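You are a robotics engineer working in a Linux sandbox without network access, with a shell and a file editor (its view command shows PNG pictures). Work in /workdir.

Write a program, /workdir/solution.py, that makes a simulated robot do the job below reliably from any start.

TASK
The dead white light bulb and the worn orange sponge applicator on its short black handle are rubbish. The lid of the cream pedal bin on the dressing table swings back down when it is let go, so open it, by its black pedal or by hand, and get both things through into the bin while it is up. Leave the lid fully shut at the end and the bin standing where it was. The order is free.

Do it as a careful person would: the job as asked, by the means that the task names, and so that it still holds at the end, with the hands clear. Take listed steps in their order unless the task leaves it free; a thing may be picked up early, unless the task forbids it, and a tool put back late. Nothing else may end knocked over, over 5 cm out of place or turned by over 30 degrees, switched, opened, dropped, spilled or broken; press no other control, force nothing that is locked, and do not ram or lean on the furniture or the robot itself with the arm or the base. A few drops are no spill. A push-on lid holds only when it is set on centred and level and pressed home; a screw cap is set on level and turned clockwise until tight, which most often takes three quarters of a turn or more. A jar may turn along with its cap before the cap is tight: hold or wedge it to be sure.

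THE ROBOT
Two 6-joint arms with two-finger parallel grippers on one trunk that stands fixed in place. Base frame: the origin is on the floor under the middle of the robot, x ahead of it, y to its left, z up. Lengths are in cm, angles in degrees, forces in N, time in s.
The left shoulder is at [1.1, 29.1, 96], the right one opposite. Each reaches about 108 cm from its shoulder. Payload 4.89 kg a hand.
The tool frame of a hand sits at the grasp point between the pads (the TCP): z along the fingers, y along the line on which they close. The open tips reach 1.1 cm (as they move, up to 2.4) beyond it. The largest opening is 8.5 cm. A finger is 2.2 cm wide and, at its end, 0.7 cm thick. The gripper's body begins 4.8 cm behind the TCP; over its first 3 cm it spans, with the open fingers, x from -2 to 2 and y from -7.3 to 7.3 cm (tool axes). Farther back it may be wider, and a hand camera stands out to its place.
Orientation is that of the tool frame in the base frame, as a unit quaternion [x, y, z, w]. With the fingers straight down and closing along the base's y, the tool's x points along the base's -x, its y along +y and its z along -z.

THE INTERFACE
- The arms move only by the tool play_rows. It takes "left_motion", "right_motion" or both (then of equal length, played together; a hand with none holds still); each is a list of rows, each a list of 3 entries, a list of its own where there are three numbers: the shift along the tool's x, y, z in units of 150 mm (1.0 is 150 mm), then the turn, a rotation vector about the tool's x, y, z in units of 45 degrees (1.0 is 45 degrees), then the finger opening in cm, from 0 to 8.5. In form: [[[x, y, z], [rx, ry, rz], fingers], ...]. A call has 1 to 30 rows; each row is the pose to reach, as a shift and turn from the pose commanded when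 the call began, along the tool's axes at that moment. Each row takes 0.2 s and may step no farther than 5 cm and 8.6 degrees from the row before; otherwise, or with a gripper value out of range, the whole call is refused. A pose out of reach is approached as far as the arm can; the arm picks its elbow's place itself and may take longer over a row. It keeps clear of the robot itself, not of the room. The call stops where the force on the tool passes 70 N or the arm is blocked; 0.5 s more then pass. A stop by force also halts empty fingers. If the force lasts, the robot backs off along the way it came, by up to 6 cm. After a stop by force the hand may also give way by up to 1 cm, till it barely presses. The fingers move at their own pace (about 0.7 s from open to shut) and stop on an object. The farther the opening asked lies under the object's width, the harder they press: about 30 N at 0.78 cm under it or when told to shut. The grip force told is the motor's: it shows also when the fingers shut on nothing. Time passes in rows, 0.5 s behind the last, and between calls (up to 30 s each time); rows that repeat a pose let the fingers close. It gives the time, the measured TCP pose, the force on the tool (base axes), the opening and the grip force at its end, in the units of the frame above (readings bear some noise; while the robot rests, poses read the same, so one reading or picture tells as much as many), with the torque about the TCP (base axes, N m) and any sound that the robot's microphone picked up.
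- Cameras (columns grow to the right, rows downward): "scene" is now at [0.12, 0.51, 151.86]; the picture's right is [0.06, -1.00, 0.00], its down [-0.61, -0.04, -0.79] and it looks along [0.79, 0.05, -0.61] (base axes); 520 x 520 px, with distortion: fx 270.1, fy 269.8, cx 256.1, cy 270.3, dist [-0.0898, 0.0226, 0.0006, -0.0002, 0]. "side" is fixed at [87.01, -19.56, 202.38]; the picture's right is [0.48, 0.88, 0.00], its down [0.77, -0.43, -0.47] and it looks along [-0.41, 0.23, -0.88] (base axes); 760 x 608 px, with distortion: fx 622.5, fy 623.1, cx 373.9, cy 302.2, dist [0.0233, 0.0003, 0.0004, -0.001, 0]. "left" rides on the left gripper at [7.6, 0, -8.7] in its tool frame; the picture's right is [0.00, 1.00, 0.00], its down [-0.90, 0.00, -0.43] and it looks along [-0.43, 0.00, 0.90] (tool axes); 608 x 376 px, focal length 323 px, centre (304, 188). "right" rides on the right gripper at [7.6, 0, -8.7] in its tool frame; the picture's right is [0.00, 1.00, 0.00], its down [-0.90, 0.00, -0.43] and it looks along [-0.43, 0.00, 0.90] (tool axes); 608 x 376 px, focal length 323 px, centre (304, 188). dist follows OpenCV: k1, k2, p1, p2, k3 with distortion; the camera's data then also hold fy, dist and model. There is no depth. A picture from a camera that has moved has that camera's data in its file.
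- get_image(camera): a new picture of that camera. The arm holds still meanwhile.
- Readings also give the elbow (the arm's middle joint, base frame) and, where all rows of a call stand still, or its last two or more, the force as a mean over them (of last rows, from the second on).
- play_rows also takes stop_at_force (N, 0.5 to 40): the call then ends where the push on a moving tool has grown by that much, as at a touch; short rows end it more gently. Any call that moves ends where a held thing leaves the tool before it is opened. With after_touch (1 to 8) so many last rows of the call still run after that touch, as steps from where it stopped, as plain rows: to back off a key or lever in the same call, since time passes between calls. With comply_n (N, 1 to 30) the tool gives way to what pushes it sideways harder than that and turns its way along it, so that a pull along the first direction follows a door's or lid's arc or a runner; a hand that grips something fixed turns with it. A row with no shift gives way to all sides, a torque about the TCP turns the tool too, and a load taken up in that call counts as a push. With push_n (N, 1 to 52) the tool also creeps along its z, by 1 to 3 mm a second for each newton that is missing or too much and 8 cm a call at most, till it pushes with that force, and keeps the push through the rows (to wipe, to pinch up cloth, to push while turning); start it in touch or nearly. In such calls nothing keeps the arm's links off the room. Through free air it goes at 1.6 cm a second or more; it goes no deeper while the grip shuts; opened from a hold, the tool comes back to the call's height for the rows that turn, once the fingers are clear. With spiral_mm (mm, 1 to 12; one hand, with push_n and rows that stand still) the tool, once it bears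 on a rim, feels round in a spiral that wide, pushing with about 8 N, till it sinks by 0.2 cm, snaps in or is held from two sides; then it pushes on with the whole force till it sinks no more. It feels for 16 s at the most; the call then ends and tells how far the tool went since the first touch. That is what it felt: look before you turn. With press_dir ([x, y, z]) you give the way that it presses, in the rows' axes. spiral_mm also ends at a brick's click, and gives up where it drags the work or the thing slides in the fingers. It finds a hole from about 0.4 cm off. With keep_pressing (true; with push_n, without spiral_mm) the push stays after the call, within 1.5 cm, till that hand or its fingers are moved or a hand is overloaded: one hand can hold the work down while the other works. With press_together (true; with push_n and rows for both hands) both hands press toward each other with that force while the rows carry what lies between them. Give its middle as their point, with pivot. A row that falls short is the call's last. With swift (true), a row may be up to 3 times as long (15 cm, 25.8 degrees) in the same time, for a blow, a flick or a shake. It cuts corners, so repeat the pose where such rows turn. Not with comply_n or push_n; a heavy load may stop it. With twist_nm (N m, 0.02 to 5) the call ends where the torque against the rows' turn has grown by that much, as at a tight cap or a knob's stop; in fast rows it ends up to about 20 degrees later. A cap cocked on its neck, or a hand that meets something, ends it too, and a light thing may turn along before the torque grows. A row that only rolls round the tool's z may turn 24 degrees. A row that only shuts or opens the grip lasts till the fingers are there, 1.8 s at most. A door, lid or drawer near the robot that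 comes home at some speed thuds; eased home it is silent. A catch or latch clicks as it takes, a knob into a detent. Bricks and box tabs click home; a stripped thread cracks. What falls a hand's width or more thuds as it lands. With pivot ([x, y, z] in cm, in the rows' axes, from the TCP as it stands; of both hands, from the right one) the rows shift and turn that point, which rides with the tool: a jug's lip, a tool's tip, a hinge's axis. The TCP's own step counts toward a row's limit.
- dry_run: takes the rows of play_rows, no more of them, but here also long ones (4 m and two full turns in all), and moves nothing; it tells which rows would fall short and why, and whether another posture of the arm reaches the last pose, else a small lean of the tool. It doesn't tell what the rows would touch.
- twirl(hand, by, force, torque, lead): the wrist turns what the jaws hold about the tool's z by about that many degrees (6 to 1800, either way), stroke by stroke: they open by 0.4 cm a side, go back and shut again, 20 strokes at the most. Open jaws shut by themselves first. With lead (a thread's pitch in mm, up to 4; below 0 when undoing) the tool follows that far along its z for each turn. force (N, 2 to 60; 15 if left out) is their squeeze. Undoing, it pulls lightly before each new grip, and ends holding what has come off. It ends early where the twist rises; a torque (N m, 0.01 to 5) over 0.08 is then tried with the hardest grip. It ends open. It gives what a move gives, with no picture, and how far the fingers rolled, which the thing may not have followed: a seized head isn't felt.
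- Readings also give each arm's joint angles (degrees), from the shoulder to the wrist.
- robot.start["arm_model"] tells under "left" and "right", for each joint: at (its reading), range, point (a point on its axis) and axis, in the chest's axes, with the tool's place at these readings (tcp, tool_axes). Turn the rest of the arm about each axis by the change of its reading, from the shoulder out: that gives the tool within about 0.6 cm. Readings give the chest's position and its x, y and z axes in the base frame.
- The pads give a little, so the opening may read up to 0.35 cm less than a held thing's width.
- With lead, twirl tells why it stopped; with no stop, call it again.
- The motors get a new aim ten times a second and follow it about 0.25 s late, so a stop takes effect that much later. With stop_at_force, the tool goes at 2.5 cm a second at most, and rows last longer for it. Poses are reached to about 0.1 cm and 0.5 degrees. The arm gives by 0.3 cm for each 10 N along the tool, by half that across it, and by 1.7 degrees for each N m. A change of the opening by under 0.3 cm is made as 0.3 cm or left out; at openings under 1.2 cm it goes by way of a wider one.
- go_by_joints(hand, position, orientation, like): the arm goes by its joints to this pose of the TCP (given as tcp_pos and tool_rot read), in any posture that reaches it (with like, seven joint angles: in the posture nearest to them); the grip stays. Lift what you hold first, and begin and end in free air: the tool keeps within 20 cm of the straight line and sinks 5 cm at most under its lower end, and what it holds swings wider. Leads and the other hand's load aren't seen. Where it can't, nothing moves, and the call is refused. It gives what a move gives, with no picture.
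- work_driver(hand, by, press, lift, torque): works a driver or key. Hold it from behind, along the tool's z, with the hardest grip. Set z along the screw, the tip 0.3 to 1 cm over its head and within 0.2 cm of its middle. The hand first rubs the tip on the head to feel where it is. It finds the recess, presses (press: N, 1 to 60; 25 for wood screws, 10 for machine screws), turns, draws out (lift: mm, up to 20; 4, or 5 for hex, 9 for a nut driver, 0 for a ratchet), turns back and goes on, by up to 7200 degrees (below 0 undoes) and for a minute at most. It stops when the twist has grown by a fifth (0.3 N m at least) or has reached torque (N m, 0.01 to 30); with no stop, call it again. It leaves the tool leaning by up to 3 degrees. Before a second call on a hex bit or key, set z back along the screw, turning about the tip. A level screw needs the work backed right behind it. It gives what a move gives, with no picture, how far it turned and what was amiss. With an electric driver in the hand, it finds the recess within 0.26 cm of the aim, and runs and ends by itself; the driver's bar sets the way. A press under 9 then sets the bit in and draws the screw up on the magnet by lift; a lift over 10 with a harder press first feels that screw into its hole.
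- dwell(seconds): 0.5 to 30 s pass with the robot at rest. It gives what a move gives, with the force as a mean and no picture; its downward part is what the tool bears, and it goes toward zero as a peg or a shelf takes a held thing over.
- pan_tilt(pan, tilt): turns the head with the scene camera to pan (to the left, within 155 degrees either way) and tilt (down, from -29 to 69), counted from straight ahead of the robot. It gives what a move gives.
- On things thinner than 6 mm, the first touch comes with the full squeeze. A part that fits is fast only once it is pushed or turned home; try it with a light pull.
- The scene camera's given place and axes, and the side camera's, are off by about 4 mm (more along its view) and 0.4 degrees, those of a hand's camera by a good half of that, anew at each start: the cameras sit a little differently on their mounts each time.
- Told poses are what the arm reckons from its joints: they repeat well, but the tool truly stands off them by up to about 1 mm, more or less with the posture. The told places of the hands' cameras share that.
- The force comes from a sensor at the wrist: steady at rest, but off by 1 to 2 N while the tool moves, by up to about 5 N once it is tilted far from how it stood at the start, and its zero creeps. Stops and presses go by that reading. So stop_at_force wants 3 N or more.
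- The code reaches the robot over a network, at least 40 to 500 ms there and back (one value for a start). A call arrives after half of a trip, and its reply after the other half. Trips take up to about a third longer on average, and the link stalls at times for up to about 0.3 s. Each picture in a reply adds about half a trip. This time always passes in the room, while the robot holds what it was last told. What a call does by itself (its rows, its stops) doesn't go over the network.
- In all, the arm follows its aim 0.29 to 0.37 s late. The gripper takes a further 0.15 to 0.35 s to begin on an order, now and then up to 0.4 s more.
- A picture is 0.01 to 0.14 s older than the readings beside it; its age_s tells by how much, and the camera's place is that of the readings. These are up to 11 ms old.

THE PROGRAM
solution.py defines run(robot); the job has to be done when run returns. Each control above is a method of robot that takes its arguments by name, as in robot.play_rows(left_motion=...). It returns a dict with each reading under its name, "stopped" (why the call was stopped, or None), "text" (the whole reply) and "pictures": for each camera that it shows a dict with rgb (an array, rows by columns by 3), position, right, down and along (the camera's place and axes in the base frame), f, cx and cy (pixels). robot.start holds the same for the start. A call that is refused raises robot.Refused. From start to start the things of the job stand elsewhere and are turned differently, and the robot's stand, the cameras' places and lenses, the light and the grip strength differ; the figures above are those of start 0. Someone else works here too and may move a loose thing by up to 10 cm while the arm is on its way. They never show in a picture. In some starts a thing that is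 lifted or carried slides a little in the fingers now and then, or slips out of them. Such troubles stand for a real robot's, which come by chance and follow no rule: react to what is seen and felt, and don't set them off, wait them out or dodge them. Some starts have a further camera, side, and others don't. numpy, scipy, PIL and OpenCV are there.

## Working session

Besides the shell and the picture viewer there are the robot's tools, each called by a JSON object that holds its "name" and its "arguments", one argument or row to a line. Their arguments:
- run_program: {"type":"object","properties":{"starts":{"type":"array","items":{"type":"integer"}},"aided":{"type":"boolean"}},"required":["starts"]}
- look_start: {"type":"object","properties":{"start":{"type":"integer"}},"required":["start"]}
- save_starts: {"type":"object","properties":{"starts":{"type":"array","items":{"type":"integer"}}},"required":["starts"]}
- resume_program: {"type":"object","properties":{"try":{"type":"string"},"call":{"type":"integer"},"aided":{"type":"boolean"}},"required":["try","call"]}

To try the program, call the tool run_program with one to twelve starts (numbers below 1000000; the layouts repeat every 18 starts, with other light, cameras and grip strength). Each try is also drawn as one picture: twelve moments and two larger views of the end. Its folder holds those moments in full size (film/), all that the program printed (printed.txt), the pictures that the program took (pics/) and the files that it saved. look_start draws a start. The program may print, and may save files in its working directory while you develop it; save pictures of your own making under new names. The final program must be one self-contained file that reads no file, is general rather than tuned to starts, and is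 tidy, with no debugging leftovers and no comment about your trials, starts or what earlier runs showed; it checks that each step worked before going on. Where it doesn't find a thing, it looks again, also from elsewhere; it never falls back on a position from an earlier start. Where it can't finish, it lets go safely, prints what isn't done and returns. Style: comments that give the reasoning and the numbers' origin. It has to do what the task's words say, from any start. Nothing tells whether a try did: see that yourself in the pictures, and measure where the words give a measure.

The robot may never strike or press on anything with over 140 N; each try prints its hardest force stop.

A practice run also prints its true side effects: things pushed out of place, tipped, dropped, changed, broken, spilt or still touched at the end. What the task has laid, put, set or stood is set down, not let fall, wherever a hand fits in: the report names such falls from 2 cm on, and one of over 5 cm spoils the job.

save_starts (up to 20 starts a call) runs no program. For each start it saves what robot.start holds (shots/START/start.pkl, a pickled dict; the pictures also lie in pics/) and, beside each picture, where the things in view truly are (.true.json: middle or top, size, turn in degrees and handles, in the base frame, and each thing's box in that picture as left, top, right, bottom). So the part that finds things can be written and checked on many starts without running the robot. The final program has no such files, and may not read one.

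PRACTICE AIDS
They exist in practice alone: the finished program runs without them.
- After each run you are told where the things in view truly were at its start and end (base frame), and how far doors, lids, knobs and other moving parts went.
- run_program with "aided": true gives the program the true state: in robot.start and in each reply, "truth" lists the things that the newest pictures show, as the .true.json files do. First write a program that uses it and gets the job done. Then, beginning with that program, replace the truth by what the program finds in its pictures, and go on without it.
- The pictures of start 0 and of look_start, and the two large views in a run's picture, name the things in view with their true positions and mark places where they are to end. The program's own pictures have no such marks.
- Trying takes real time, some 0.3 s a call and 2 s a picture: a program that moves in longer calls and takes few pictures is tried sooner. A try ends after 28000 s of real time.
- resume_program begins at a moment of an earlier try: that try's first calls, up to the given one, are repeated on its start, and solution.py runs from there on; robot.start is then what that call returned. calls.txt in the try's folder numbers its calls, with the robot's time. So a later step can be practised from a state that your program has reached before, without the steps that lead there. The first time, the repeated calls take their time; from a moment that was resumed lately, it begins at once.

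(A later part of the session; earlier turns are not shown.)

```bash
cd /workdir; ls -la . dev runs; cat dev/p1.py dev/p2.py
```

```text
.:
total 64
drwxr-xr-x  7 agent agent  4096 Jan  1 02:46 .
drwxr-xr-x 22 root  root   4096 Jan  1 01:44 ..
drwxr-xr-x  2 agent agent  4096 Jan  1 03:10 dev
drwxr-xr-x  2 agent agent  4096 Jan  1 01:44 pics
drwxr-xr-x  4 agent agent  4096 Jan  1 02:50 runs
drwxr-xr-x 56 agent agent  4096 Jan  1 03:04 shots
-rw-r--r--  1 agent agent 35711 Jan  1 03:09 solution.py
drwxr-xr-x  3 agent agent  4096 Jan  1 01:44 start0

dev:
total 96
drwxr-xr-x 2 agent agent  4096 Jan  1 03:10 .
drwxr-xr-x 7 agent agent  4096 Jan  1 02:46 ..
-rw-r--r-- 1 agent agent   889 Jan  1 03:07 a.py
-rw-r--r-- 1 agent agent  2063 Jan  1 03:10 d1.py
-rw-r--r-- 1 agent agent  1409 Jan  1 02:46 e1.py
-rw-r--r-- 1 agent agent  2206 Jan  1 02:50 e2.py
-rw-r--r-- 1 agent agent  2581 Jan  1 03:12 fake.py
-rw-r--r-- 1 agent agent  3231 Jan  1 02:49 kin.py
-rw-r--r-- 1 agent agent  1310 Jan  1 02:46 lib0.py
-rw-r--r-- 1 agent agent   492 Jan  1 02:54 mont.py
-rw-r--r-- 1 agent agent  3402 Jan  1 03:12 p1.py
-rw-r--r-- 1 agent agent  6242 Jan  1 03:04 p2.py
-rw-r--r-- 1 agent agent  3962 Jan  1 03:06 p3.py
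-rw-r--r-- 1 agent agent 13390 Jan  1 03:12 p4.py
-rw-r--r-- 1 agent agent  9175 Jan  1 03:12 p5.py
-rw-r--r-- 1 agent agent   570 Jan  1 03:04 tb.py
-rw-r--r-- 1 agent agent   865 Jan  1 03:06 tt.py
-rw-r--r-- 1 agent agent  1834 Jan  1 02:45 util.py

runs:
total 16
drwxr-xr-x 4 agent agent 4096 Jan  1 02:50 .
drwxr-xr-x 7 agent agent 4096 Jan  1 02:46 ..
drwxr-xr-x 4 agent agent 4096 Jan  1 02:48 002_start0
drwxr-xr-x 4 agent agent 4096 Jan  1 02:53 003_start0
"""Put the dead light bulb and the sponge applicator into the pedal bin.

One hand holds the pedal down. The other picks each thing up, lowers it into the bin's mouth
and lets go. Then the pedal is eased up so that the lid settles shut.

Everything is found by laying its known shape over the pictures and scoring the contrast across
its outline, which hardly depends on light or colour cast. Every free move is first checked
with a ball model of the arms. Lengths are in cm, angles in degrees, all in the base frame.
"""
from collections import namedtuple
from itertools import islice

import cv2
import numpy as np
from scipy.ndimage import maximum_filter
from scipy.spatial.distance import cdist
from scipy.spatial.transform import Rotation

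UP = np.array([0.0, 0.0, 1.0])

# Sizes of the furniture and the things, measured in calibrated pictures and by touch.
TABLE = 76.0                            # height of the table's top
BIN_RADIUS = 12.6                       # over the dark band at the rim
FOOT_TOP = TABLE + 2.7                  # upper edge of the dark band at the foot
BAND = TABLE + 34.55                    # middle of the rim's band, which is 0.9 high
RIM = TABLE + 35.0                      # top of the rim, and the height of the hinge and the tab
BIN_FLOOR = TABLE + 2.0
LID_DOME = 3.0
LID_OPEN = 68.0                         # how far the pedal lifts the lid
TAB = (12.7, 14.7, 3.7)                 # inner radius, outer radius, half width
PEDAL = (12.9, 17.9, 4.7)
PEDAL_TOP = TABLE + 4.3
PEDAL_TRAVEL = 3.0

# The pedal and the lid's tab lie towards `front`, the hinge opposite. `centre` has z = 0.
Bin = namedtuple("Bin", "centre front")

# A thing is a row of balls (distance along its axis, radius). The first `body` of them are the
# body, which starts with a round end: the bulb's globe, the sponge's head. The rest are the stem:
# the cap, the handle. A cue weighs log red, green and blue so that the part's usual contrast to
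# the yellowish cloth comes out at 1 or more. `upright` is the z of the axis, and `stands` the
# height of the round end's centre over the table, when the thing stands.
Kind = namedtuple("Kind", "name balls body body_cue stem_cue upright stands")
BULB = Kind("light bulb", np.array([[0, 2.87], [2.0, 2.3], [3.6, 1.8], [5.3, 1.35], [6.3, 1.3]]), 3,
            body_cue=(0, 0, 6.0), stem_cue=(-2.0, -2.0, 0), upright=1, stands=2.85)
SPONGE = Kind("sponge applicator", np.array([[0, 1.73], [1.9, 1.4], [3.1, 1.4]]), 1,
              body_cue=(2.0, -2.0, 0), stem_cue=(-1.2, 0, 0), upright=-1, stands=4.4)
Thing = namedtuple("Thing", "kind centre axis score")


class GiveUp(Exception):
    """A step can't be done; the text says which."""


def unit(v):
    v = np.asarray(v, float)
    return v / np.maximum(np.linalg.norm(v, axis=-1, keepdims=True), 1e-9)


def heading(degrees):
    """Level unit vectors at these angles from the base's x."""
    a = np.radians(degrees)
    return np.stack([np.cos(a), np.sin(a), np.zeros_like(a)], -1)


def level(v):
    return v * [1, 1, 0]


def bearing(v):
    return np.degrees(np.arctan2(v[..., 1], v[..., 0]))


def grid(centre, half, step):
    """Level grid of points round `centre`; `half` is one half width, or two for x and y."""
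    x, y = (np.arange(-h, h + step / 2, step) for h in np.broadcast_to(half, 2))
    return centre + np.stack(np.meshgrid(x, y, [0.0], indexing="ij"), -1)[:, :, 0]


# ---------------------------------------------------------------------------------- seeing

# The open fingers in a hand camera's picture: the left one's outline, in pixels, with a margin.
FINGER_OUTLINE = np.array([[152, 228], [200, 228], [202, 290], [165, 345], [175, 376], [0, 376],
                           [0, 325], [95, 305]])
# The search covers what the arms can reach of the table.
SEARCH_CENTRE, SEARCH_HALF = np.array([65.0, 0.0, 0.0]), (35, 75)


class View:
    """A picture that is read at points in space. Its values are logarithms of the colours, so a
    difference is a contrast whatever the exposure; they are NaN where nothing can be seen."""

    def __init__(self, picture, from_hand):
        self.picture = picture
        self.position = np.array(picture["position"], float)
        self.axes = np.array([picture[k] for k in ("right", "down", "along")], float)
        # The blur and the offset of 8 keep grain in dark places from counting as contrast.
        self.colours = np.log(cv2.GaussianBlur(picture["rgb"].astype(np.float32), (0, 0), 0.7) + 8)
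        if from_hand:
            mask = np.zeros(self.colours.shape[:2], np.uint8)
            for outline in (FINGER_OUTLINE, FINGER_OUTLINE * [-1, 1] + [mask.shape[1], 0]):
                cv2.fillPoly(mask, [outline.astype(np.int32)], 1)
            self.colours[mask > 0] = np.nan

    def pixels(self, points):
        p = self.picture
        x, y, z = np.moveaxis(((points - self.position) @ self.axes.T).astype(np.float32), -1, 0)
        z = np.maximum(z, 1e-2)
        x, y = np.clip(x / z, -3, 3), np.clip(y / z, -3, 3)
        if "dist" in p:
            k1, k2, p1, p2, k3 = map(float, p["dist"])
            r2 = x * x + y * y
            gain = 1 + r2 * (k1 + r2 * (k2 + r2 * k3))
            x, y = (x * gain + 2 * p1 * x * y + p2 * (r2 + 2 * x * x),
                    y * gain + 2 * p2 * x * y + p1 * (r2 + 2 * y * y))
        # The centre is given from the picture's corner; OpenCV counts from the first pixel's middle.
        return (float(p["f"]) * x + float(p["cx"]) - 0.5,
                float(p.get("fy", p["f"])) * y + float(p["cy"]) - 0.5)

    def read(self, points):
        """Log red, green and blue at the points (..., 3)."""
        count = points[..., 0].size
        # cv2.remap wants maps of under 32768 rows and columns.
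        u, v = (np.resize(c, (count // 1024 + 1, 1024)) for c in self.pixels(points))
        values = cv2.remap(self.colours, u, v, cv2.INTER_LINEAR, borderValue=(np.nan,) * 3)
        return values.reshape(-1, 3)[:count].reshape(points.shape)

    def pixel_size(self, points):
        """Width of a pixel at the points' distance, shaped (..., 1)."""
        return np.linalg.norm(points - self.position, axis=-1, keepdims=True) / self.picture["f"]

    def behind_bin(self, points, centre):
        """Whether the bin's body stands between the camera and the points."""
        ray = self.position - points
        # Only the stretch of the ray that runs under the rim can be blocked.
        under_rim = np.clip((RIM - points[..., 2]) / np.maximum(ray[..., 2], 1e-6), 0, 1)
        ray, to_centre = level(ray), level(centre - points)
        nearest = np.clip((ray * to_centre).sum(-1) / ((ray * ray).sum(-1) + 1e-6), 0, under_rim)
        return np.linalg.norm(to_centre - nearest[..., None] * ray, axis=-1) < BIN_RADIUS - 0.2


def vote(contrast, scale):
    """Mean vote (-1 to 1) over the last axis. A contrast of `scale` counts nearly in full and a
    larger one no more, so that a whole faint outline beats part of a strong one. What is out of
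    sight votes 0."""
    return np.nan_to_num(np.tanh(contrast / scale)).mean(-1)


def band_score(view, centres):
    """How well the bin's two dark bands show, on the side that faces the camera."""
    out = heading(bearing(view.position - centres)[..., None] + np.linspace(-60, 60, 13))
    ring = centres[..., None, :] + out * BIN_RADIUS
    # Up and inward is square to a line of sight that comes down from outside.
    across = unit(UP - out)

    def red(height, aside):
        return view.read(ring + height * UP + aside * across)[..., 0]

    rim = np.minimum(red(BAND, 0.8), red(BAND, -0.8)) - red(BAND, 0)
    foot = red(FOOT_TOP, 0.9) - red(FOOT_TOP, -0.2)
    return (vote(rim, 0.3) + vote(foot, 0.4)) / 2


def pedal_score(view, centres, fronts):
    """How well the dark pedal and the dark tab over it show against what lies round them."""
    centres, fronts = centres[..., None, :], fronts[..., None, :]
    score = 0
    for (inner, outer, half), height in ((PEDAL, PEDAL_TOP), (TAB, RIM)):
        # Rows: radius and sideways place of an edge point, then the same for its outward normal.
        edge = np.array([[outer, s, 1, 0] for s in np.linspace(1 - half, half - 1, 6)]
                        + [[r, s * half, 0, s] for r in np.linspace(inner + 0.5, outer - 0.7, 4)
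                           for s in (-1, 1)])
        axes = np.concatenate([fronts, np.cross(UP, fronts)], -2)
        points, normals = centres + height * UP + edge[:, :2] @ axes, edge[:, 2:] @ axes
        gap = normals * (0.15 + 2 * view.pixel_size(points))
        contrast = (view.read(points + gap) - view.read(points - gap))[..., 0]
        contrast[view.behind_bin(points, centres)] = np.nan
        score = score + vote(contrast, 0.5) / 2
    return score


def find_bin(views):
    """The shut bin's place and the way its pedal points, or None."""
    places = grid(SEARCH_CENTRE, SEARCH_HALF, 0.5)
    # Each camera may be off by a grid step, so each votes with its best within that step.
    bands = sum(maximum_filter(band_score(v, places), 3) for v in views)
    centre = places.reshape(-1, 3)[bands.argmax()]
    places = grid(centre, 1.0, 0.25).reshape(-1, 1, 3)
    fronts = heading(np.arange(0, 360, 2.0))[None]
    bands = np.array([band_score(v, places) for v in views])
    pedals = np.array([pedal_score(v, places, fronts) for v in views])
    i, j = np.unravel_index((bands + pedals).sum(0).argmax(), pedals.shape[1:])
    DEBUG.append((bands[:, i, 0].round(2), pedals[:, i, j].round(2)))
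    if bands[:, i].max() < 0.0 or pedals[:, i, j].max() < 0.0:
        return None
    return Bin(places[i, 0], fronts[0, j])


DEBUG = []
```

```bash
cd /workdir; cat dev/p3.py dev/p4.py
```

```text
def ball_outlines(view, centres, radii, count):
    """Points round each ball's outline as the camera sees it, and their outward normals."""
    ray = unit(centres - view.position)
    across = unit(np.cross(ray, view.axes[1]))
    turn = heading(np.arange(count) * 360 / count)
    normals = turn[:, :1] * across[..., None, :] + turn[:, 1:2] * np.cross(ray, across)[..., None, :]
    return centres[..., None, :] + normals * np.reshape(radii, (-1, 1, 1)), normals


def edge_contrast(view, points, normals):
    """Log colour just inside an outline less that just outside."""
    gap = normals * (0.15 + 1.2 * view.pixel_size(points))
    return view.read(points - gap) - view.read(points + gap)


def round_end_score(view, kind, centres):
    points, normals = ball_outlines(view, centres, kind.balls[0, 1], 16)
    return vote(edge_contrast(view, points, normals) @ kind.body_cue, 1)


def shape_evidence(view, kind, centres, axes):
    """For poses (n, 3) of a thing: the outline's length in sight and its votes' sum, each for the
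    body and the stem, shaped (n, 2)."""
    along, radii = kind.balls.T
    is_stem = np.arange(len(radii)) >= kind.body
    balls = centres[:, None] + along[:, None] * axes[:, None]
    points, normals = ball_outlines(view, balls, radii, 24)
    # A point is no edge where it lies over another ball of its own part, or behind any ball.
    rays, to_balls = unit(points - view.position), balls - view.position
    depth = np.linalg.norm(to_balls, axis=-1)
    miss = depth[:, None, None] ** 2 - np.einsum("nkpi,nji->nkpj", rays, to_balls) ** 2
    covers = (is_stem[:, None] == is_stem) | (depth[:, None, :] < depth[:, :, None])
    covers &= ~np.eye(len(radii), dtype=bool)
    covered = ((miss < radii ** 2) & covers[:, :, None]).any(-1)
    cues = np.where(is_stem[:, None], kind.stem_cue, kind.body_cue)
    votes = np.tanh(np.einsum("nkpi,ki->nkp", edge_contrast(view, points, normals), cues))
    lengths = (~covered & ~np.isnan(votes)) * radii[:, None] * 2 * np.pi / 24
    parts = np.stack([~is_stem, is_stem], 1)
    return lengths.sum(-1) @ parts, (lengths * np.nan_to_num(votes)).sum(-1) @ parts


def fit_thing(views, kind, centre, axes):
    """The best of the poses that have their round end near `centre` and one of these axes."""
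    axis = None
    for half, step in ((0, 1), (0.6, 0.15), (0, 1)):
        places = grid(centre, half, step).reshape(-1, 3)
        turns = axes if half == 0 else axis[None]
        places, turns = np.repeat(places, len(turns), 0), np.tile(turns, (len(places), 1))
        length, votes = np.sum([shape_evidence(v, kind, places, turns) for v in views], 0)
        # An outline that is really there votes near 1 and one that isn't near 0, so each cm of it
        # speaks for the pose only by what it has over 0.4.
        evidence = (votes - 0.4 * length).sum(-1)
        best = evidence.argmax()
        centre, axis = places[best], turns[best]
    return Thing(kind, centre, axis, (evidence[best] / len(views), *(votes[best] / (length[best] + 1e-6)), *length[best] / len(views)))


def thing_candidates(views, kind, places):
    """Poses that the thing may have, standing or lying, with its round end over one of `places`."""
    first, last = kind.balls[0], kind.balls[-1]
    # Lying, it rests on its round end and on the end of its thinner stem.
    slope = (last[1] - first[1]) / last[0]
    lying = heading(np.arange(0, 360, 7.5)) * np.sqrt(1 - slope ** 2) + slope * UP
    found = []
    for height, axes in ((kind.stands, kind.upright * UP[None]), (first[1], lying)):
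        centres = level(places) + (TABLE + height) * UP
        scores = sum(maximum_filter(round_end_score(v, kind, centres), 2) for v in views)
        peaks = (scores == maximum_filter(scores, 7)) & (scores > 0)
        for i in np.argsort(-scores[peaks])[:6]:
            found.append(fit_thing(views, kind, centres[peaks][i], axes))
    return sorted(found, key=lambda thing: -thing.score[0])


# ---------------------------------------------------------------------------------- moving

# The columns of `axes` are the tool's x, y and z. Both fields may hold a whole array of poses.
Pose = namedtuple("Pose", "position axes")

OPEN, SHUT = 8.5, 0.0
MARGIN = 2.5            # kept from all obstacles: several times the error of the pictures
TOUCH = 6.0             # N; safely over the 1 to 2 N that the sensor is off by in motion

# Link lengths from robot.start["arm_model"]. The tool's axis runs SIDE_STEP inboard of the plane
# in which the forearm swings.
UPPER_ARM, FOREARM, SIDE_STEP, WRIST_LINK, TOOL_LENGTH = 42.5, 39.2, 13.4, 10.0, 24.2
# Balls (x, y, z, radius; tool frame) round the knuckles, the gripper's body, its connector, the
# camera with its bracket, and the last wrist joint.
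HAND_BALLS = np.array([[0, 5.2, -5, 2.3], [0, -5.2, -5, 2.3], [0, 5, -8, 2.5], [0, -5, -8, 2.5],
                       [0, 0, -8, 4], [-3, 0, -12, 3], [8, 0, -10, 3], [5, 0, -12, 2.5],
                       *[[0, 0, z, 4.5] for z in (-12, -16, -20, -23, -26)]])


def tool_axes(z, x):
    """The tool's axes with the fingers along z and the camera's side as near to x as can be."""
    z, x = np.broadcast_arrays(unit(z), x)
    y = unit(np.cross(z, x))
    return np.stack([np.cross(y, z), y, z], -1)


def leaning(tilt, towards):
    """The tool's z when it points down with the wrist leaning by `tilt` to a level direction."""
    tilt = np.radians(tilt)[..., None]
    return -UP * np.cos(tilt) - towards * np.sin(tilt)


def backed_off(pose, distance):
    return Pose(pose.position - np.asarray(distance)[..., None] * pose.axes[..., 2], pose.axes)


def combinations(*values):
    """All combinations of the values, as one flat array for each."""
    return [v.ravel() for v in np.meshgrid(*values, indexing="ij")]


def bin_distance(points, bin_, lid_up):
    """Distance from the points to the bin's wall, lid and tab."""
    points = points - bin_.centre
    radius, over = np.hypot(points[..., 0], points[..., 1]), np.maximum(points[..., 2] - RIM, 0)
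    # The wall with its liner is 1.2 thick; the inside is free only while the lid is up.
    aside = np.abs(radius - BIN_RADIUS + 0.6) if lid_up else radius - BIN_RADIUS + 0.6
    wall = np.hypot(np.maximum(aside - 0.6, 0), over)
    angle = np.radians(LID_OPEN if lid_up else 0)
    to_tab = bin_.front * np.cos(angle) + UP * np.sin(angle)
    sideways = np.cross(UP, bin_.front)
    lid_centre = RIM * UP + BIN_RADIUS * (to_tab - bin_.front)
    lid_axes = np.stack([to_tab, sideways, np.cross(to_tab, sideways)], 1)
    u, v, w = np.moveaxis((points - lid_centre) @ lid_axes, -1, 0)
    lid = np.hypot(np.maximum(np.hypot(u, v) - BIN_RADIUS, 0),
                   np.maximum(np.abs(w - LID_DOME / 2) - LID_DOME / 2, 0))
    tab = np.hypot(np.hypot(np.maximum(np.abs(u - TAB[0]) - (TAB[1] - TAB[0]), 0),
                            np.maximum(np.abs(v) - TAB[2], 0)), w)
    return np.minimum(np.minimum(wall, lid), tab)


class Arm:
    """One arm: its readings, its ball model and its straight moves."""

    def __init__(self, robot, hand, readings):
        self.robot, self.hand, self.readings = robot, hand, readings
        self.outward = 1 if hand == "left" else -1
        self.base = np.add(readings["chest position"], readings["arm_model"][hand]["point"][0])
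        self.home = self.pose
        self.opening = OPEN                 # as last commanded
        self.load = np.zeros((0, 4))        # balls round what the hand holds, in the tool frame

    @property
    def pose(self):
        return Pose(np.array(self.readings[f"{self.hand}_tcp_pos"]),
                    Rotation.from_quat(self.readings[f"{self.hand}_tool_rot"]).as_matrix())

    @property
    def width(self):
        return self.readings[f"{self.hand}_grip_width"]

    @property
    def upward_force(self):
        return self.readings[f"{self.hand}_ft_force"][2]

    def wrist(self, position, z):
        """For the TCP's place and the fingers' direction: the wrist's centre, the normal of the
        forearm's plane towards the robot's middle, and the direction of the link into the wrist."""
        centre = position - TOOL_LENGTH * z
        span = np.linalg.norm(level(centre - self.base), axis=-1)
        swing = np.degrees(np.arcsin(np.minimum(SIDE_STEP / span, 1)))
        inboard = heading(bearing(centre - self.base) + self.outward * (swing - 90))
        return centre, inboard, unit(self.outward * np.cross(inboard, z))

    def roll(self, pose):
        """The last joint's angle: 0 with the camera on the side of the link into the wrist."""
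        link = self.wrist(pose.position, pose.axes[..., 2])[2]
        return np.degrees(np.arctan2((link * pose.axes[..., 1]).sum(-1),
                                     -(link * pose.axes[..., 0]).sum(-1)))

    def between(self, a, b, shares):
        """Poses on the straight move from a to b. The last joint turns evenly, so the move never
        takes a short way round that would cross that joint's stop."""
        shares = np.asarray(shares)[:, None]
        position = a.position + shares * (b.position - a.position)
        z = unit(a.axes[:, 2] + shares * (b.axes[:, 2] - a.axes[:, 2]))
        roll = np.radians(self.roll(a) + shares * (self.roll(b) - self.roll(a)))
        link = self.wrist(position, z)[2]
        return Pose(position, tool_axes(z, -link * np.cos(roll) - np.cross(z, link) * np.sin(roll)))

    def path(self, a, b, length, angle):
        """The move from a (left out) to b, in steps of at most that length and angle."""
        turns = Rotation.from_matrix(self.between(a, b, np.linspace(0, 1, 11)).axes)
        steps = max(np.linalg.norm(b.position - a.position) / length,
                    10 * np.degrees((turns[:-1].inv() * turns[1:]).magnitude().max()) / angle)
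        return self.between(a, b, np.linspace(0, 1, int(steps) + 2)[1:])

    def balls(self, pose, opening):
        """Centres (..., k, 3) and radii (k) of balls round the arm from the elbow on, and the
        reach that is left over; that is -inf where a joint would be near its limits."""
        z = pose.axes[..., 2]
        wrist, inboard, link = self.wrist(pose.position, z)
        knee = wrist - WRIST_LINK * link
        forearm_end = knee - SIDE_STEP * inboard
        reach = np.linalg.norm(forearm_end - self.base, axis=-1)
        cosine = (UPPER_ARM ** 2 + reach ** 2 - FOREARM ** 2) / (2 * UPPER_ARM * reach)
        line = unit(forearm_end - self.base)
        lift = np.arccos(np.clip(cosine, -1, 1))[..., None]
        elbow = self.base + UPPER_ARM * (line * np.cos(lift)
                                         + self.outward * np.cross(inboard, line) * np.sin(lift))
        # Not folded up, 30 degrees off the wrist's singularity and 10 off the last joint's stop.
        easy = ((reach > 20) & (np.linalg.norm(level(wrist - self.base), axis=-1) > SIDE_STEP + 5)
                & (np.abs((inboard * z).sum(-1)) < 0.87) & (np.abs(self.roll(pose)) < 165))
        spare = np.where(easy, UPPER_ARM + FOREARM - reach, -np.inf)

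        pad = opening / 2 + 0.4
        fingers = [[0, s * (pad + out), depth, r] for s in (-1, 1)
                   for out, depth, r in ((0, 1, 1.2), (0.5, -1.5, 1.7))]
        hand = np.vstack([fingers, HAND_BALLS, self.load])
        # The joints' housings stand out 6.5 past their centres.
        links = np.concatenate([np.linspace(a, b, n, axis=-2) for a, b, n in (
            (wrist, knee - 2 * link, 4), (knee, forearm_end - 2 * inboard, 5),
            (forearm_end, elbow, 10))], -2)
        centres = pose.position[..., None, :] + hand[:, :3] @ np.swapaxes(pose.axes, -1, -2)
        return (np.concatenate([centres, links], -2),
                np.append(hand[:, 3], np.full(links.shape[-2], 4.6)), spare)

    def move(self, goal, step=3.5, **options):
        """Moves straight to the goal, `step` a row; gives why it was stopped, or None. Rows count
        from the commanded pose, so a push that the hand exerts is kept on top."""
        origin = self.pose
        path = self.path(origin, goal, step, 7.5)
        # Calls of up to 23 rows keep the rotation vectors under half a turn.
        for rows in np.array_split(np.arange(len(path.position)), len(path.position) // 24 + 1):
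            shifts = (path.position[rows] - origin.position) @ origin.axes / 15
            turns = Rotation.from_matrix(origin.axes.T @ path.axes[rows]).as_rotvec(degrees=True) / 45
            motion = [[s, t, self.opening] for s, t in zip(shifts.tolist(), turns.tolist())]
            self.readings.update(self.robot.play_rows(**{f"{self.hand}_motion": motion}, **options))
            if self.readings["stopped"]:
                return self.readings["stopped"]
            origin = Pose(path.position[rows[-1]], path.axes[rows[-1]])
        return None

    def lower(self, distance, step, **options):
        pose = self.pose
        return self.move(Pose(pose.position - distance * UP, pose.axes), step, **options)

    def grip(self, opening):
        self.opening = float(opening)
        self.move(self.pose)

    def look(self):
        return View(self.robot.get_image(camera=self.hand)["pictures"][self.hand], True)


class Planner:
    """Chooses poses and ways that keep an arm off the bin, the other arm and known things."""

    def __init__(self, arms, bin_):
        self.arms, self.bin = arms, bin_
        self.lid_up = False
        self.bystanders = np.zeros((0, 4))      # balls round a thing that isn't being picked up

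    def clearance(self, arm, pose, opening=None, spare_reach=-0.5):
        """The smallest gap at each pose. An arm may begin at full stretch, hence the default."""
        centres, radii, spare = arm.balls(pose, arm.width if opening is None else opening)
        gaps = (bin_distance(centres, self.bin, self.lid_up) - radii).min(-1)
        gaps[spare < spare_reach] = -np.inf
        other, = (a for a in self.arms if a is not arm)
        obstacles = np.vstack([np.column_stack(other.balls(other.pose, other.width)[:2]),
                               self.bystanders])
        free = gaps > 0
        distance = (cdist(centres[free].reshape(-1, 3), obstacles[:, :3]) - obstacles[:, 3]).min(-1)
        gaps[free] = np.minimum(gaps[free], (distance.reshape(-1, len(radii)) - radii).min(-1))
        return gaps

    def clear_poses(self, arm, poses, cost, run_up=0.0, opening=None, margin=MARGIN):
        """Yields, cheapest first, each pose that is clear, as is a straight run up to it along
        the fingers, together with the pose at which that run begins."""
        run_up = np.broadcast_to(run_up, cost.shape)
        for batch in np.array_split(np.argsort(cost, kind="stable"), len(cost) // 500 + 1):
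            for share in np.linspace(0, 1, int(run_up.max() / 2) + 1):
                if len(batch):
                    pose = Pose(poses.position[batch], poses.axes[batch])
                    gaps = self.clearance(arm, backed_off(pose, share * run_up[batch]), opening, 1)
                    batch = batch[gaps >= margin]
            for i in batch:
                pose = Pose(poses.position[i], poses.axes[i])
                yield pose, backed_off(pose, run_up[i])

    def way(self, arm, goal):
        """Poses to pass through to the goal, or None: straight if that is clear, else by the
        shortest detour over a point round the bin."""
        start = arm.pose
        ends = Pose(*map(np.stack, zip(start, goal)))
        # A move that begins or ends close to something may stay as close, but no closer.
        margin = min(MARGIN, self.clearance(arm, ends).min() - 0.3)
        if margin < 0:
            return None

        def is_clear(a, b):
            return self.clearance(arm, arm.path(a, b, 1.5, 5)).min() >= margin

        def leg(a, b):
            """Straight, or with the climb or the descent made apart."""
            if is_clear(a, b):
                return [b]
            low, high = sorted((a, b), key=lambda pose: pose.position[2])
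            corner = Pose(level(low.position) + high.position * UP, low.axes)
            return [corner, b] if is_clear(a, corner) and is_clear(corner, b) else None

        direct = leg(start, goal)
        if direct:
            return direct
        angle, radius, height = combinations(np.arange(0, 360, 15), [12, 17, 22, 28, 38],
                                             RIM + np.array([-10, 7, 14, 22, 33]))
        points = self.bin.centre + heading(angle) * radius[:, None] + height[:, None] * UP
        # Behind the bin and the things stands clutter that isn't modelled, and lower than the
        # move's ends may stand other things.
        points = points[(points[:, 0] <= ends.position[:, 0].max())
                        & (points[:, 2] >= ends.position[:, 2].min())]
        turns = arm.between(start, goal, [1, 0.5, 0]).axes
        point, turn = combinations(np.arange(len(points)), np.arange(len(turns)))
        # Height counts for little: a way that hugs the bin keeps the load over the table.
        lengths = np.linalg.norm((points[:, None] - ends.position) * [1, 1, 0.5], axis=-1).sum(-1)
        for via, _ in self.clear_poses(arm, Pose(points[point], turns[turn]), lengths[point]):
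            second = leg(via, goal)
            first = second and leg(start, via)
            if first:
                return first + second
        return None
```

```bash
cd /workdir; cat dev/p5.py dev/d1.py dev/fake.py dev/util.py dev/mont.py dev/tt.py dev/tb.py
```

```text
# ---------------------------------------------------------------------------------- the job

PRESS_TILT = 22.0       # leans the wrist well off the bin's wall
PRESS_RADIUS = 17.2     # of the TCP, which puts the shut fingers' leading edge mid-pedal
PRESS_REACH = 2.65      # that edge lies so far under the TCP
HOVER = TABLE + 15      # the TCP's height at which open fingers pass over a standing bulb
CAMERA_AT, CAMERA_ALONG = np.array([7.6, 0, -8.7]), unit([-0.43, 0, 0.9])       # tool frame
TOWARDS_ROBOT = heading(180.0)


def thing_balls(thing):
    along, radii = thing.kind.balls.T
    return np.column_stack([thing.centre + along[:, None] * thing.axis, radii])


class Job:
    def __init__(self, robot):
        self.robot = robot
        self.readings = dict(robot.start)
        self.presser, self.picker = (Arm(robot, hand, self.readings) for hand in ("left", "right"))
        self.planner = None
        self.pedal_rest = None      # the TCP's height at first touch, while the pedal is held

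    def go(self, arm, goal):
        """A free move; gives False, with nothing moved, if there is no clear way."""
        way = self.planner.way(arm, goal)
        for pose in way or ():
            stopped = arm.move(pose)
            if len(arm.load) and arm.width < 1:
                return False
            if stopped or np.linalg.norm(arm.pose.position - pose.position) > 1:
                raise GiveUp(f"the {arm.hand} hand didn't get where it was sent: {stopped}")
        return way is not None

    def scene(self):
        return View(self.robot.get_image(camera="scene")["pictures"]["scene"], False)

    def locate_bin(self):
        pictures = self.robot.start["pictures"]
        bin_ = find_bin([View(pictures[c], c != "scene") for c in ("scene", "left", "right")])
        self.planner = Planner((self.presser, self.picker), bin_)

    def over_pedal(self, radius, height):
        centre, front = self.planner.bin
        return Pose(centre + radius * front + height * UP,
                    tool_axes(leaning(PRESS_TILT, front), front))

    def open_lid(self):
        arm = self.presser
        for attempt in range(3):
            self.go(arm, self.over_pedal(29, RIM + 12))
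            bin_ = find_bin([arm.look()])
            moved = np.linalg.norm(bin_.centre - self.planner.bin.centre)
            self.planner.bin = bin_
            if moved < 1.5:
                break
        arm.opening = SHUT
        self.go(arm, self.over_pedal(20, PEDAL_TOP + PRESS_REACH + 7))
        arm.move(self.over_pedal(PRESS_RADIUS, PEDAL_TOP + PRESS_REACH + 1.5), 1.5)
        unloaded = arm.upward_force
        arm.lower(3, 0.2, stop_at_force=3)
        self.pedal_rest = arm.pose.position[2]
        arm.lower(PEDAL_TRAVEL, 0.25)
        for _ in range(10):
            before = arm.pose.position[2]
            arm.lower(0.25, 0.15)
            print('pedal', self.pedal_rest, arm.pose.position[2], arm.upward_force - unloaded)
            if before - arm.pose.position[2] < 0.08:
                break
        self.planner.lid_up = True

    def shut_lid(self):
        arm = self.presser
        arm.lower(arm.pose.position[2] - self.pedal_rest + 0.3, 0.15)
        print(arm.pose.position[2], arm.upward_force, self.readings['text'][-30:])
        for k in range(4):
            arm.lower(-0.3, 0.0101)
            print(arm.pose.position[2], arm.upward_force, self.readings['text'][-30:])
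        self.planner.lid_up = False
        arm.move(self.over_pedal(20, PEDAL_TOP + PRESS_REACH + 7))

    def view_of(self, target, distance, aside):
        """Takes the picker's camera to so far from the target, on the robot's side of it and by
        about the angle `aside` off the straight way, and gives its picture or None."""
        arm = self.picker
        turn, slant, further = combinations(np.arange(-60, 61, 15), [30, 20, 40], [0, 8, 16])
        sight = leaning(slant, heading(180 + aside + turn))
        axes = tool_axes(leaning(slant - 25.5, heading(180 + aside + turn)), heading(180 + aside + turn))
        poses = Pose(target - sight * (distance + further)[:, None] - axes @ CAMERA_AT, axes)
        cost = np.abs(turn) + np.abs(slant - 30) + 3 * further
        for pose, _ in islice(self.planner.clear_poses(arm, poses, cost, margin=4), 3):
            if self.go(arm, pose):
                return arm.look()
        return None

    def grasp_for(self, thing):
        kind, standing = thing.kind, abs(thing.axis[2]) > 0.9
        if standing and kind is BULB:
            point, width = thing.centre + 7.4 * UP, 2 * kind.balls[-1, 1]
        else:
            point, width = thing.centre.copy(), 2 * kind.balls[0, 1]
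            point[2] = max(point[2] - 0.3, TABLE + 2.8)
        yaws = np.arange(0, 360, 15) if standing else bearing(thing.axis) + np.array([0, 180])
        yaw, off, tilt = combinations(yaws, [0] if standing else [0, -15, 15], [0, 12, 24])
        axes = tool_axes(leaning(tilt, unit(level(point - self.planner.bin.centre))), heading(yaw + off))
        poses = Pose(np.tile(point, (len(yaw), 1)), axes)
        cost = np.abs((yaw + off) % 360 - 180) + 5 * tilt + 8 * np.abs(off)
        run_up = (HOVER - point[2]) / np.cos(np.radians(tilt))
        opening = min(OPEN, width + 3.5)
        for margin in (MARGIN, 1.5, 0.7):
            for grasp, hover in self.planner.clear_poses(self.picker, poses, cost, run_up, opening, margin):
                return grasp, hover, width, opening

    def pick(self, thing):
        arm = self.picker
        grasp, hover, width, opening = self.grasp_for(thing)
        self.go(arm, hover)
        thing = self.confirm(thing, arm.look())
        if thing is None:
            return False
        grasp, hover, width, opening = self.grasp_for(thing)
        arm.opening = opening
        self.go(arm, hover)
        stopped = arm.move(grasp, 0.5, stop_at_force=TOUCH)
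        arm.grip(SHUT)
        print('grasp', thing.kind.name, stopped, arm.width, self.readings['right_grasp_force'], self.readings['right_ft_force'])
        balls = thing_balls(thing)
        arm.load = np.column_stack([(balls[:, :3] - grasp.position) @ grasp.axes, balls[:, 3] + 0.5])
        stopped = arm.move(backed_off(grasp, 8), 2)
        print('lifted', stopped, arm.width)
        return arm.width > 1

    def go_over_mouth(self):
        arm, (centre, front) = self.picker, self.planner.bin
        tilt, lean, roll, ahead, aside, depth = combinations(
            [15, 25, 35, 45], np.arange(-90, 91, 15), np.arange(0, 360, 30),
            [-2, 0, 2, 4], [-4, -2, 0, 2, 4], np.arange(-2, 13, 2))
        z = leaning(tilt, heading(bearing(front) + lean))
        axes = tool_axes(z, heading(roll))
        position = (centre + ahead[:, None] * front + aside[:, None] * np.cross(UP, front)
                    + (RIM - depth)[:, None] * UP)
        load = position[:, None] + arm.load[:, :3] @ np.swapaxes(axes, 1, 2)
        run_up = (RIM + MARGIN - (load[..., 2] - arm.load[:, 3]).min(1)) / -z[:, 2]
        poses = Pose(position, axes)
        cost = np.abs(arm.roll(poses) - arm.roll(arm.pose)) / 20 + np.hypot(ahead, aside) / 4 + tilt / 20 - depth
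        clear = self.planner.clear_poses(arm, poses, cost, run_up, arm.width + 2.5)
        for release, entry in islice(clear, 0, 50, 10):
            print('release', (release.position-centre).round(), release.axes[:,2].round(2), arm.roll(release).round())
            if self.go(arm, entry):
                return release, entry
            if arm.width < 1:
                break
        return None, None

    def put_in(self):
        arm = self.picker
        release, entry = self.go_over_mouth()
        if release is None:
            print('lost or no way', arm.pose.position, arm.width, self.readings['stopped'])
            return False
        print('entry', arm.width)
        stopped = arm.move(release, 0.5, stop_at_force=TOUCH)
        print('in', stopped, arm.width)
        arm.grip(min(OPEN, arm.width + 2.5))
        print(self.readings['text'][-30:])
        arm.load = arm.load[:0]
        arm.move(entry, 2.5)
        arm.opening = OPEN
        return True

    def view_into_bin(self):
        arm, (centre, front) = self.picker, self.planner.bin
        ahead, aside, height, yaw, pitch = combinations(
            [0, 3, 6], [-4, 0, 4], [16, 20, 25], np.arange(0, 360, 15), [-10, 0, 10])
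        camera = (centre + ahead[:, None] * front + aside[:, None] * np.cross(UP, front)
                  + (RIM + height)[:, None] * UP)
        sight = tool_axes(centre + BIN_FLOOR * UP - camera, heading(yaw))
        axes = sight @ Rotation.from_euler("y", 25.5 + pitch[:, None], degrees=True).as_matrix()
        poses = Pose(camera - axes @ CAMERA_AT, axes)
        cost = (np.abs(arm.roll(poses) - arm.roll(arm.pose)) / 20 + height / 2 + np.hypot(ahead, aside)
                + np.abs(pitch) / 5)
        for pose, _ in islice(self.planner.clear_poses(arm, poses, cost, opening=OPEN, margin=3), 0, 30, 5):
            print('peek', (pose.position-centre).round(), pose.axes[:,2].round(2), arm.roll(pose).round())
            if self.go(arm, pose):
                return arm.look()
        return None


import pickle, time
NAMES={'light bulb':'warm white light bulb','sponge applicator':'sponge applicator'}
class Spy:
    def __init__(s,r): s.r=r; s.start=r.start; s.Refused=r.Refused; s.log=[]; s.T={t['name']:t for t in r.start['truth']}; s.tag=''
    def __getattr__(s,n): return getattr(s.r,n)
    def get_image(s,camera):
        r=s.r.get_image(camera=camera); T={t['name']:t for t in r['truth']}; s.T.update(T)
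        p=dict(r['pictures'][camera]); p['rgb']=cv2.imencode('.png',p['rgb'])[1]
        s.log.append((s.tag,camera,p,T)); return r
def true_thing(spy,kind):
    t=spy.T[NAMES[kind.name]]
    print('truth',t)
    if t['tilt']<10: return Thing(kind,np.array([*t['centre'][:2],TABLE+kind.stands]),kind.upright*UP,1)
def run(robot):
    spy=Spy(robot); job=Job(spy)
    try:
        job.locate_bin(); spy.tag='bin'; job.open_lid(); print(job.planner.bin, spy.T['pedal bin'])
        spy.tag='open'; job.scene()
        def confirm(thing,view):
            t=true_thing(spy,thing.kind)
            return t if np.linalg.norm(t.centre-thing.centre)<1 else None
        job.confirm=confirm
        for kind in (BULB,SPONGE):
            for attempt in range(3):
                spy.tag='survey'
                for a in (-20,20): job.view_of(np.array([58,-32,TABLE]),55,a)
                t=true_thing(spy,kind)
                if t is None: break
                spy.tag='near'
                for a in (25,-25): job.view_of(t.centre,32,a)
                t=true_thing(spy,kind); spy.tag='hover'
                if not job.pick(t):
                    job.picker.load=job.picker.load[:0]; job.picker.grip(OPEN); continue
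                if not job.put_in():
                    job.picker.load=job.picker.load[:0]; job.picker.grip(OPEN); continue
                spy.tag='inside'; break
        job.go(job.picker,job.picker.home)
        job.shut_lid()
        job.presser.opening=OPEN
        job.go(job.presser,job.over_pedal(29,RIM+12)); spy.tag='shut'; job.presser.look(); job.scene()
    finally:
        pickle.dump(spy.log,open('log.pkl','wb'))
# kinematic stand-in for the robot, to check the planner offline
exec(''.join(open(f).read() for f in ['p1.py','p2.py','p3.py','p4.py','p5.py']))
from util import load,truth
import time,sys
class Fake:
    class Refused(Exception): pass
    def __init__(s,n): s.start=load(n); s.now=dict(s.start); s.rows=0; s.width=None
    def play_rows(s,**k):
        for h in ('left','right'):
            m=k.get(h+'_motion')
            if m:
                P=np.array([[0,0,0]]+[x[0] for x in m])*15; Q=Rotation.from_rotvec(np.array([[0,0,0]]+[x[1] for x in m])*45,degrees=True)
                assert np.linalg.norm(np.diff(P,axis=0),axis=1).max()<=5 and np.degrees((Q[:-1].inv()*Q[1:]).magnitude()).max()<=8.6 and len(m)<=30
                s.worst=max(getattr(s,'worst',0),np.linalg.norm(np.diff(Q.as_rotvec(degrees=True),axis=0),axis=1).max())
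                R=Rotation.from_quat(s.now[h+'_tool_rot']); s.now[h+'_tcp_pos']=list(s.now[h+'_tcp_pos']+R.apply(np.array(m[-1][0])*15))
                s.now[h+'_tool_rot']=list((R*Rotation.from_rotvec(np.array(m[-1][1])*45,degrees=True)).as_quat()); s.now[h+'_grip_width']=max(m[-1][2],2.7 if h=='right' else 0); s.rows+=len(m)
        return dict(s.now)
    def get_image(s,camera): return s.start
for n in range(18):
    r=Fake(n); job=Job(r); T=truth(n); t0=time.time()
    job.planner=Planner((job.presser,job.picker),Bin(np.array([*T['pedal bin']['centre'][:2],0]),heading(T['pedal bin']['yaw']-90.)))
    if n==0: print(job.presser.roll(job.presser.pose),job.picker.roll(job.picker.pose))
    w=job.planner.way
    def way(a,g):
        t=time.time();x=w(a,g)
        if x is None or len(x)>1: print('  way',a.hand,a.pose.position.round(),g.position.round(),None if x is None else [y.position.round() for y in x[:-1]],round(time.time()-t,1))
        return x
    job.planner.way=way; print('---',n,job.planner.bin.centre,bearing(job.planner.bin.front))
    job.go(job.presser,job.over_pedal(29,RIM+12)); job.presser.opening=0; job.go(job.presser,job.over_pedal(20,90)); job.presser.move(job.over_pedal(17.2,80)); job.planner.lid_up=True
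    job.confirm=lambda t,v:t
    for kind,nm in ((BULB,'warm white light bulb'),(SPONGE,'sponge applicator')):
        t=Thing(kind,np.array([*T[nm]['centre'][:2],TABLE+kind.stands]),kind.upright*UP,1)
        for a in (-20,20): assert job.view_of(np.array([58,-32,TABLE]),55,a)
        for a in (25,-25): assert job.view_of(t.centre,32,a)
        job.pick(t); job.put_in()
    job.view_into_bin(); job.go(job.picker,job.picker.home); print('  t',round(time.time()-t0,1),r.rows,round(r.worst,1))
import json,pickle,numpy as np,cv2
from PIL import Image
def load(s): return pickle.load(open(f'/workdir/shots/{s}/start.pkl','rb'))
def truth(s):
    T={}
    for c in ['scene','left','right','side']:
        try:
            for t in json.load(open(f'/workdir/shots/{s}/pics/000_{c}.true.json'))['things']: T[t['name']]=t
        except FileNotFoundError: pass
    return T
def loadpic(p):
    d=json.load(open(p[:-4]+'.json')); d['rgb']=np.array(Image.open(p).convert('RGB'))
    for k in ['position','right','down','along']: d[k]=np.array(d[k],float)
    return d
def project(p,X):
    X=np.asarray(X,float)-p['position']
    z=X@p['along']; x=X@p['right']/z; y=X@p['down']/z
    if 'dist' in p:
        k1,k2,p1,p2,k3=p['dist']; r=x*x+y*y; g=1+r*(k1+r*(k2+r*k3))
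        x,y=x*g+2*p1*x*y+p2*(r+2*x*x), y*g+p1*(r+2*y*y)+2*p2*x*y
    return np.stack([p['f']*x+p['cx'],p.get('fy',p['f'])*y+p['cy']],-1)
def ray(p,uv):
    K=np.array([[p['f'],0,p['cx']],[0,p.get('fy',p['f']),p['cy']],[0,0,1]])
    n=cv2.undistortPoints(np.array(uv,float).reshape(-1,1,2),K,np.array(p.get('dist',[0]*5),float)).reshape(-1,2)
    d=n[:,:1]*p['right']+n[:,1:]*p['down']+p['along']
    return d/np.linalg.norm(d,axis=1,keepdims=True)
def onplane(p,uv,z):
    d=ray(p,uv); return p['position']+d*((z-p['position'][2])/d[:,2:])
def tri(obs):
    A=np.zeros((3,3));b=np.zeros(3)
    for p,uv in obs:
        d=ray(p,[uv])[0];M=np.eye(3)-np.outer(d,d);A+=M;b+=M@p['position']
    return np.linalg.solve(A,b)
def rect(p,c,ang,z,u0,u1,v0,v1,res):
    u,v=np.meshgrid(np.arange(u0,u1,res),np.arange(v0,v1,res))
    e=np.array([np.cos(ang),np.sin(ang)]);t=np.array([-e[1],e[0]])
    X=np.dstack([c[0]+u*e[0]+v*t[0],c[1]+u*e[1]+v*t[1],np.full_like(u,z)])
    uv=project(p,X).astype(np.float32)
    return cv2.remap(p['rgb'],uv[...,0],uv[...,1],cv2.INTER_CUBIC)
import sys
from PIL import Image, ImageDraw
cols=int(sys.argv[1]); sc=float(sys.argv[2]); fs=sys.argv[3:]
ims=[Image.open(f).convert('RGB') for f in fs]
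w=int(608*sc);h=int(376*sc)
M=Image.new('RGB',(w*cols,h*((len(ims)+cols-1)//cols)))
for i,(im,f) in enumerate(zip(ims,fs)):
    k=min(w/im.width,h/im.height); im=im.resize((int(im.width*k),int(im.height*k)),Image.LANCZOS); ImageDraw.Draw(im).text((3,3),f[-34:],fill=(0,255,0))
    M.paste(im,((i%cols)*w,(i//cols)*h))
M.save('/tmp/z.png')
exec(open('p1.py').read()+open('p2.py').read()+open('p3.py').read())
from util import load,truth,loadpic
import time
N={'light bulb':'warm white light bulb','sponge applicator':'sponge applicator'}
for s in range(0,54,2):
    d=load(s);T=truth(s);t=time.time()
    views=[View(d['pictures'][c],c!='scene') for c in ['scene','left','right']]
    o=f'{s:2d} '
    for k in (BULB,SPONGE):
        C=thing_candidates(views,k,grid(SEARCH_CENTRE,SEARCH_HALF,0.5)); q=np.array(T[N[k.name]]['centre'][:2])
        good=[c for c in C if np.linalg.norm(c.centre[:2]-q)<4]; bad=[c for c in C if np.linalg.norm(c.centre[:2]-q)>=4]
        g=good[0] if good else None
        o+= (f"{(g.centre[:2]-q).round(1)} {g.axis[2]:.0f} {np.round(g.score[:3],2)}" if g else 'MISS')+f" bad {bad[0].centre[:2].round()} {np.round(bad[0].score[:3],1)} | "
    print(o,round(time.time()-t,1))
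exec(open('p1.py').read()+open('p2.py').read())
from util import load,truth,loadpic
import time
for s in range(54):
    d=load(s);T=truth(s);t=time.time()
    views=[View(d['pictures'][c],c!='scene') for c in ['scene','left','right']]
    b=find_bin(views);B=T['pedal bin']
    print(s,(b.centre[:2]-B['centre'][:2]).round(1),round((bearing(b.front)-B['yaw']+90+180)%360-180,1),*DEBUG[-1],round(time.time()-t,1))
for f in ['002_left','005_left']:
    b=find_bin([View(loadpic('/workdir/runs/002_start0/pics/'+f+'.png'),True)]);print(b.centre,bearing(b.front),DEBUG[-1])
```

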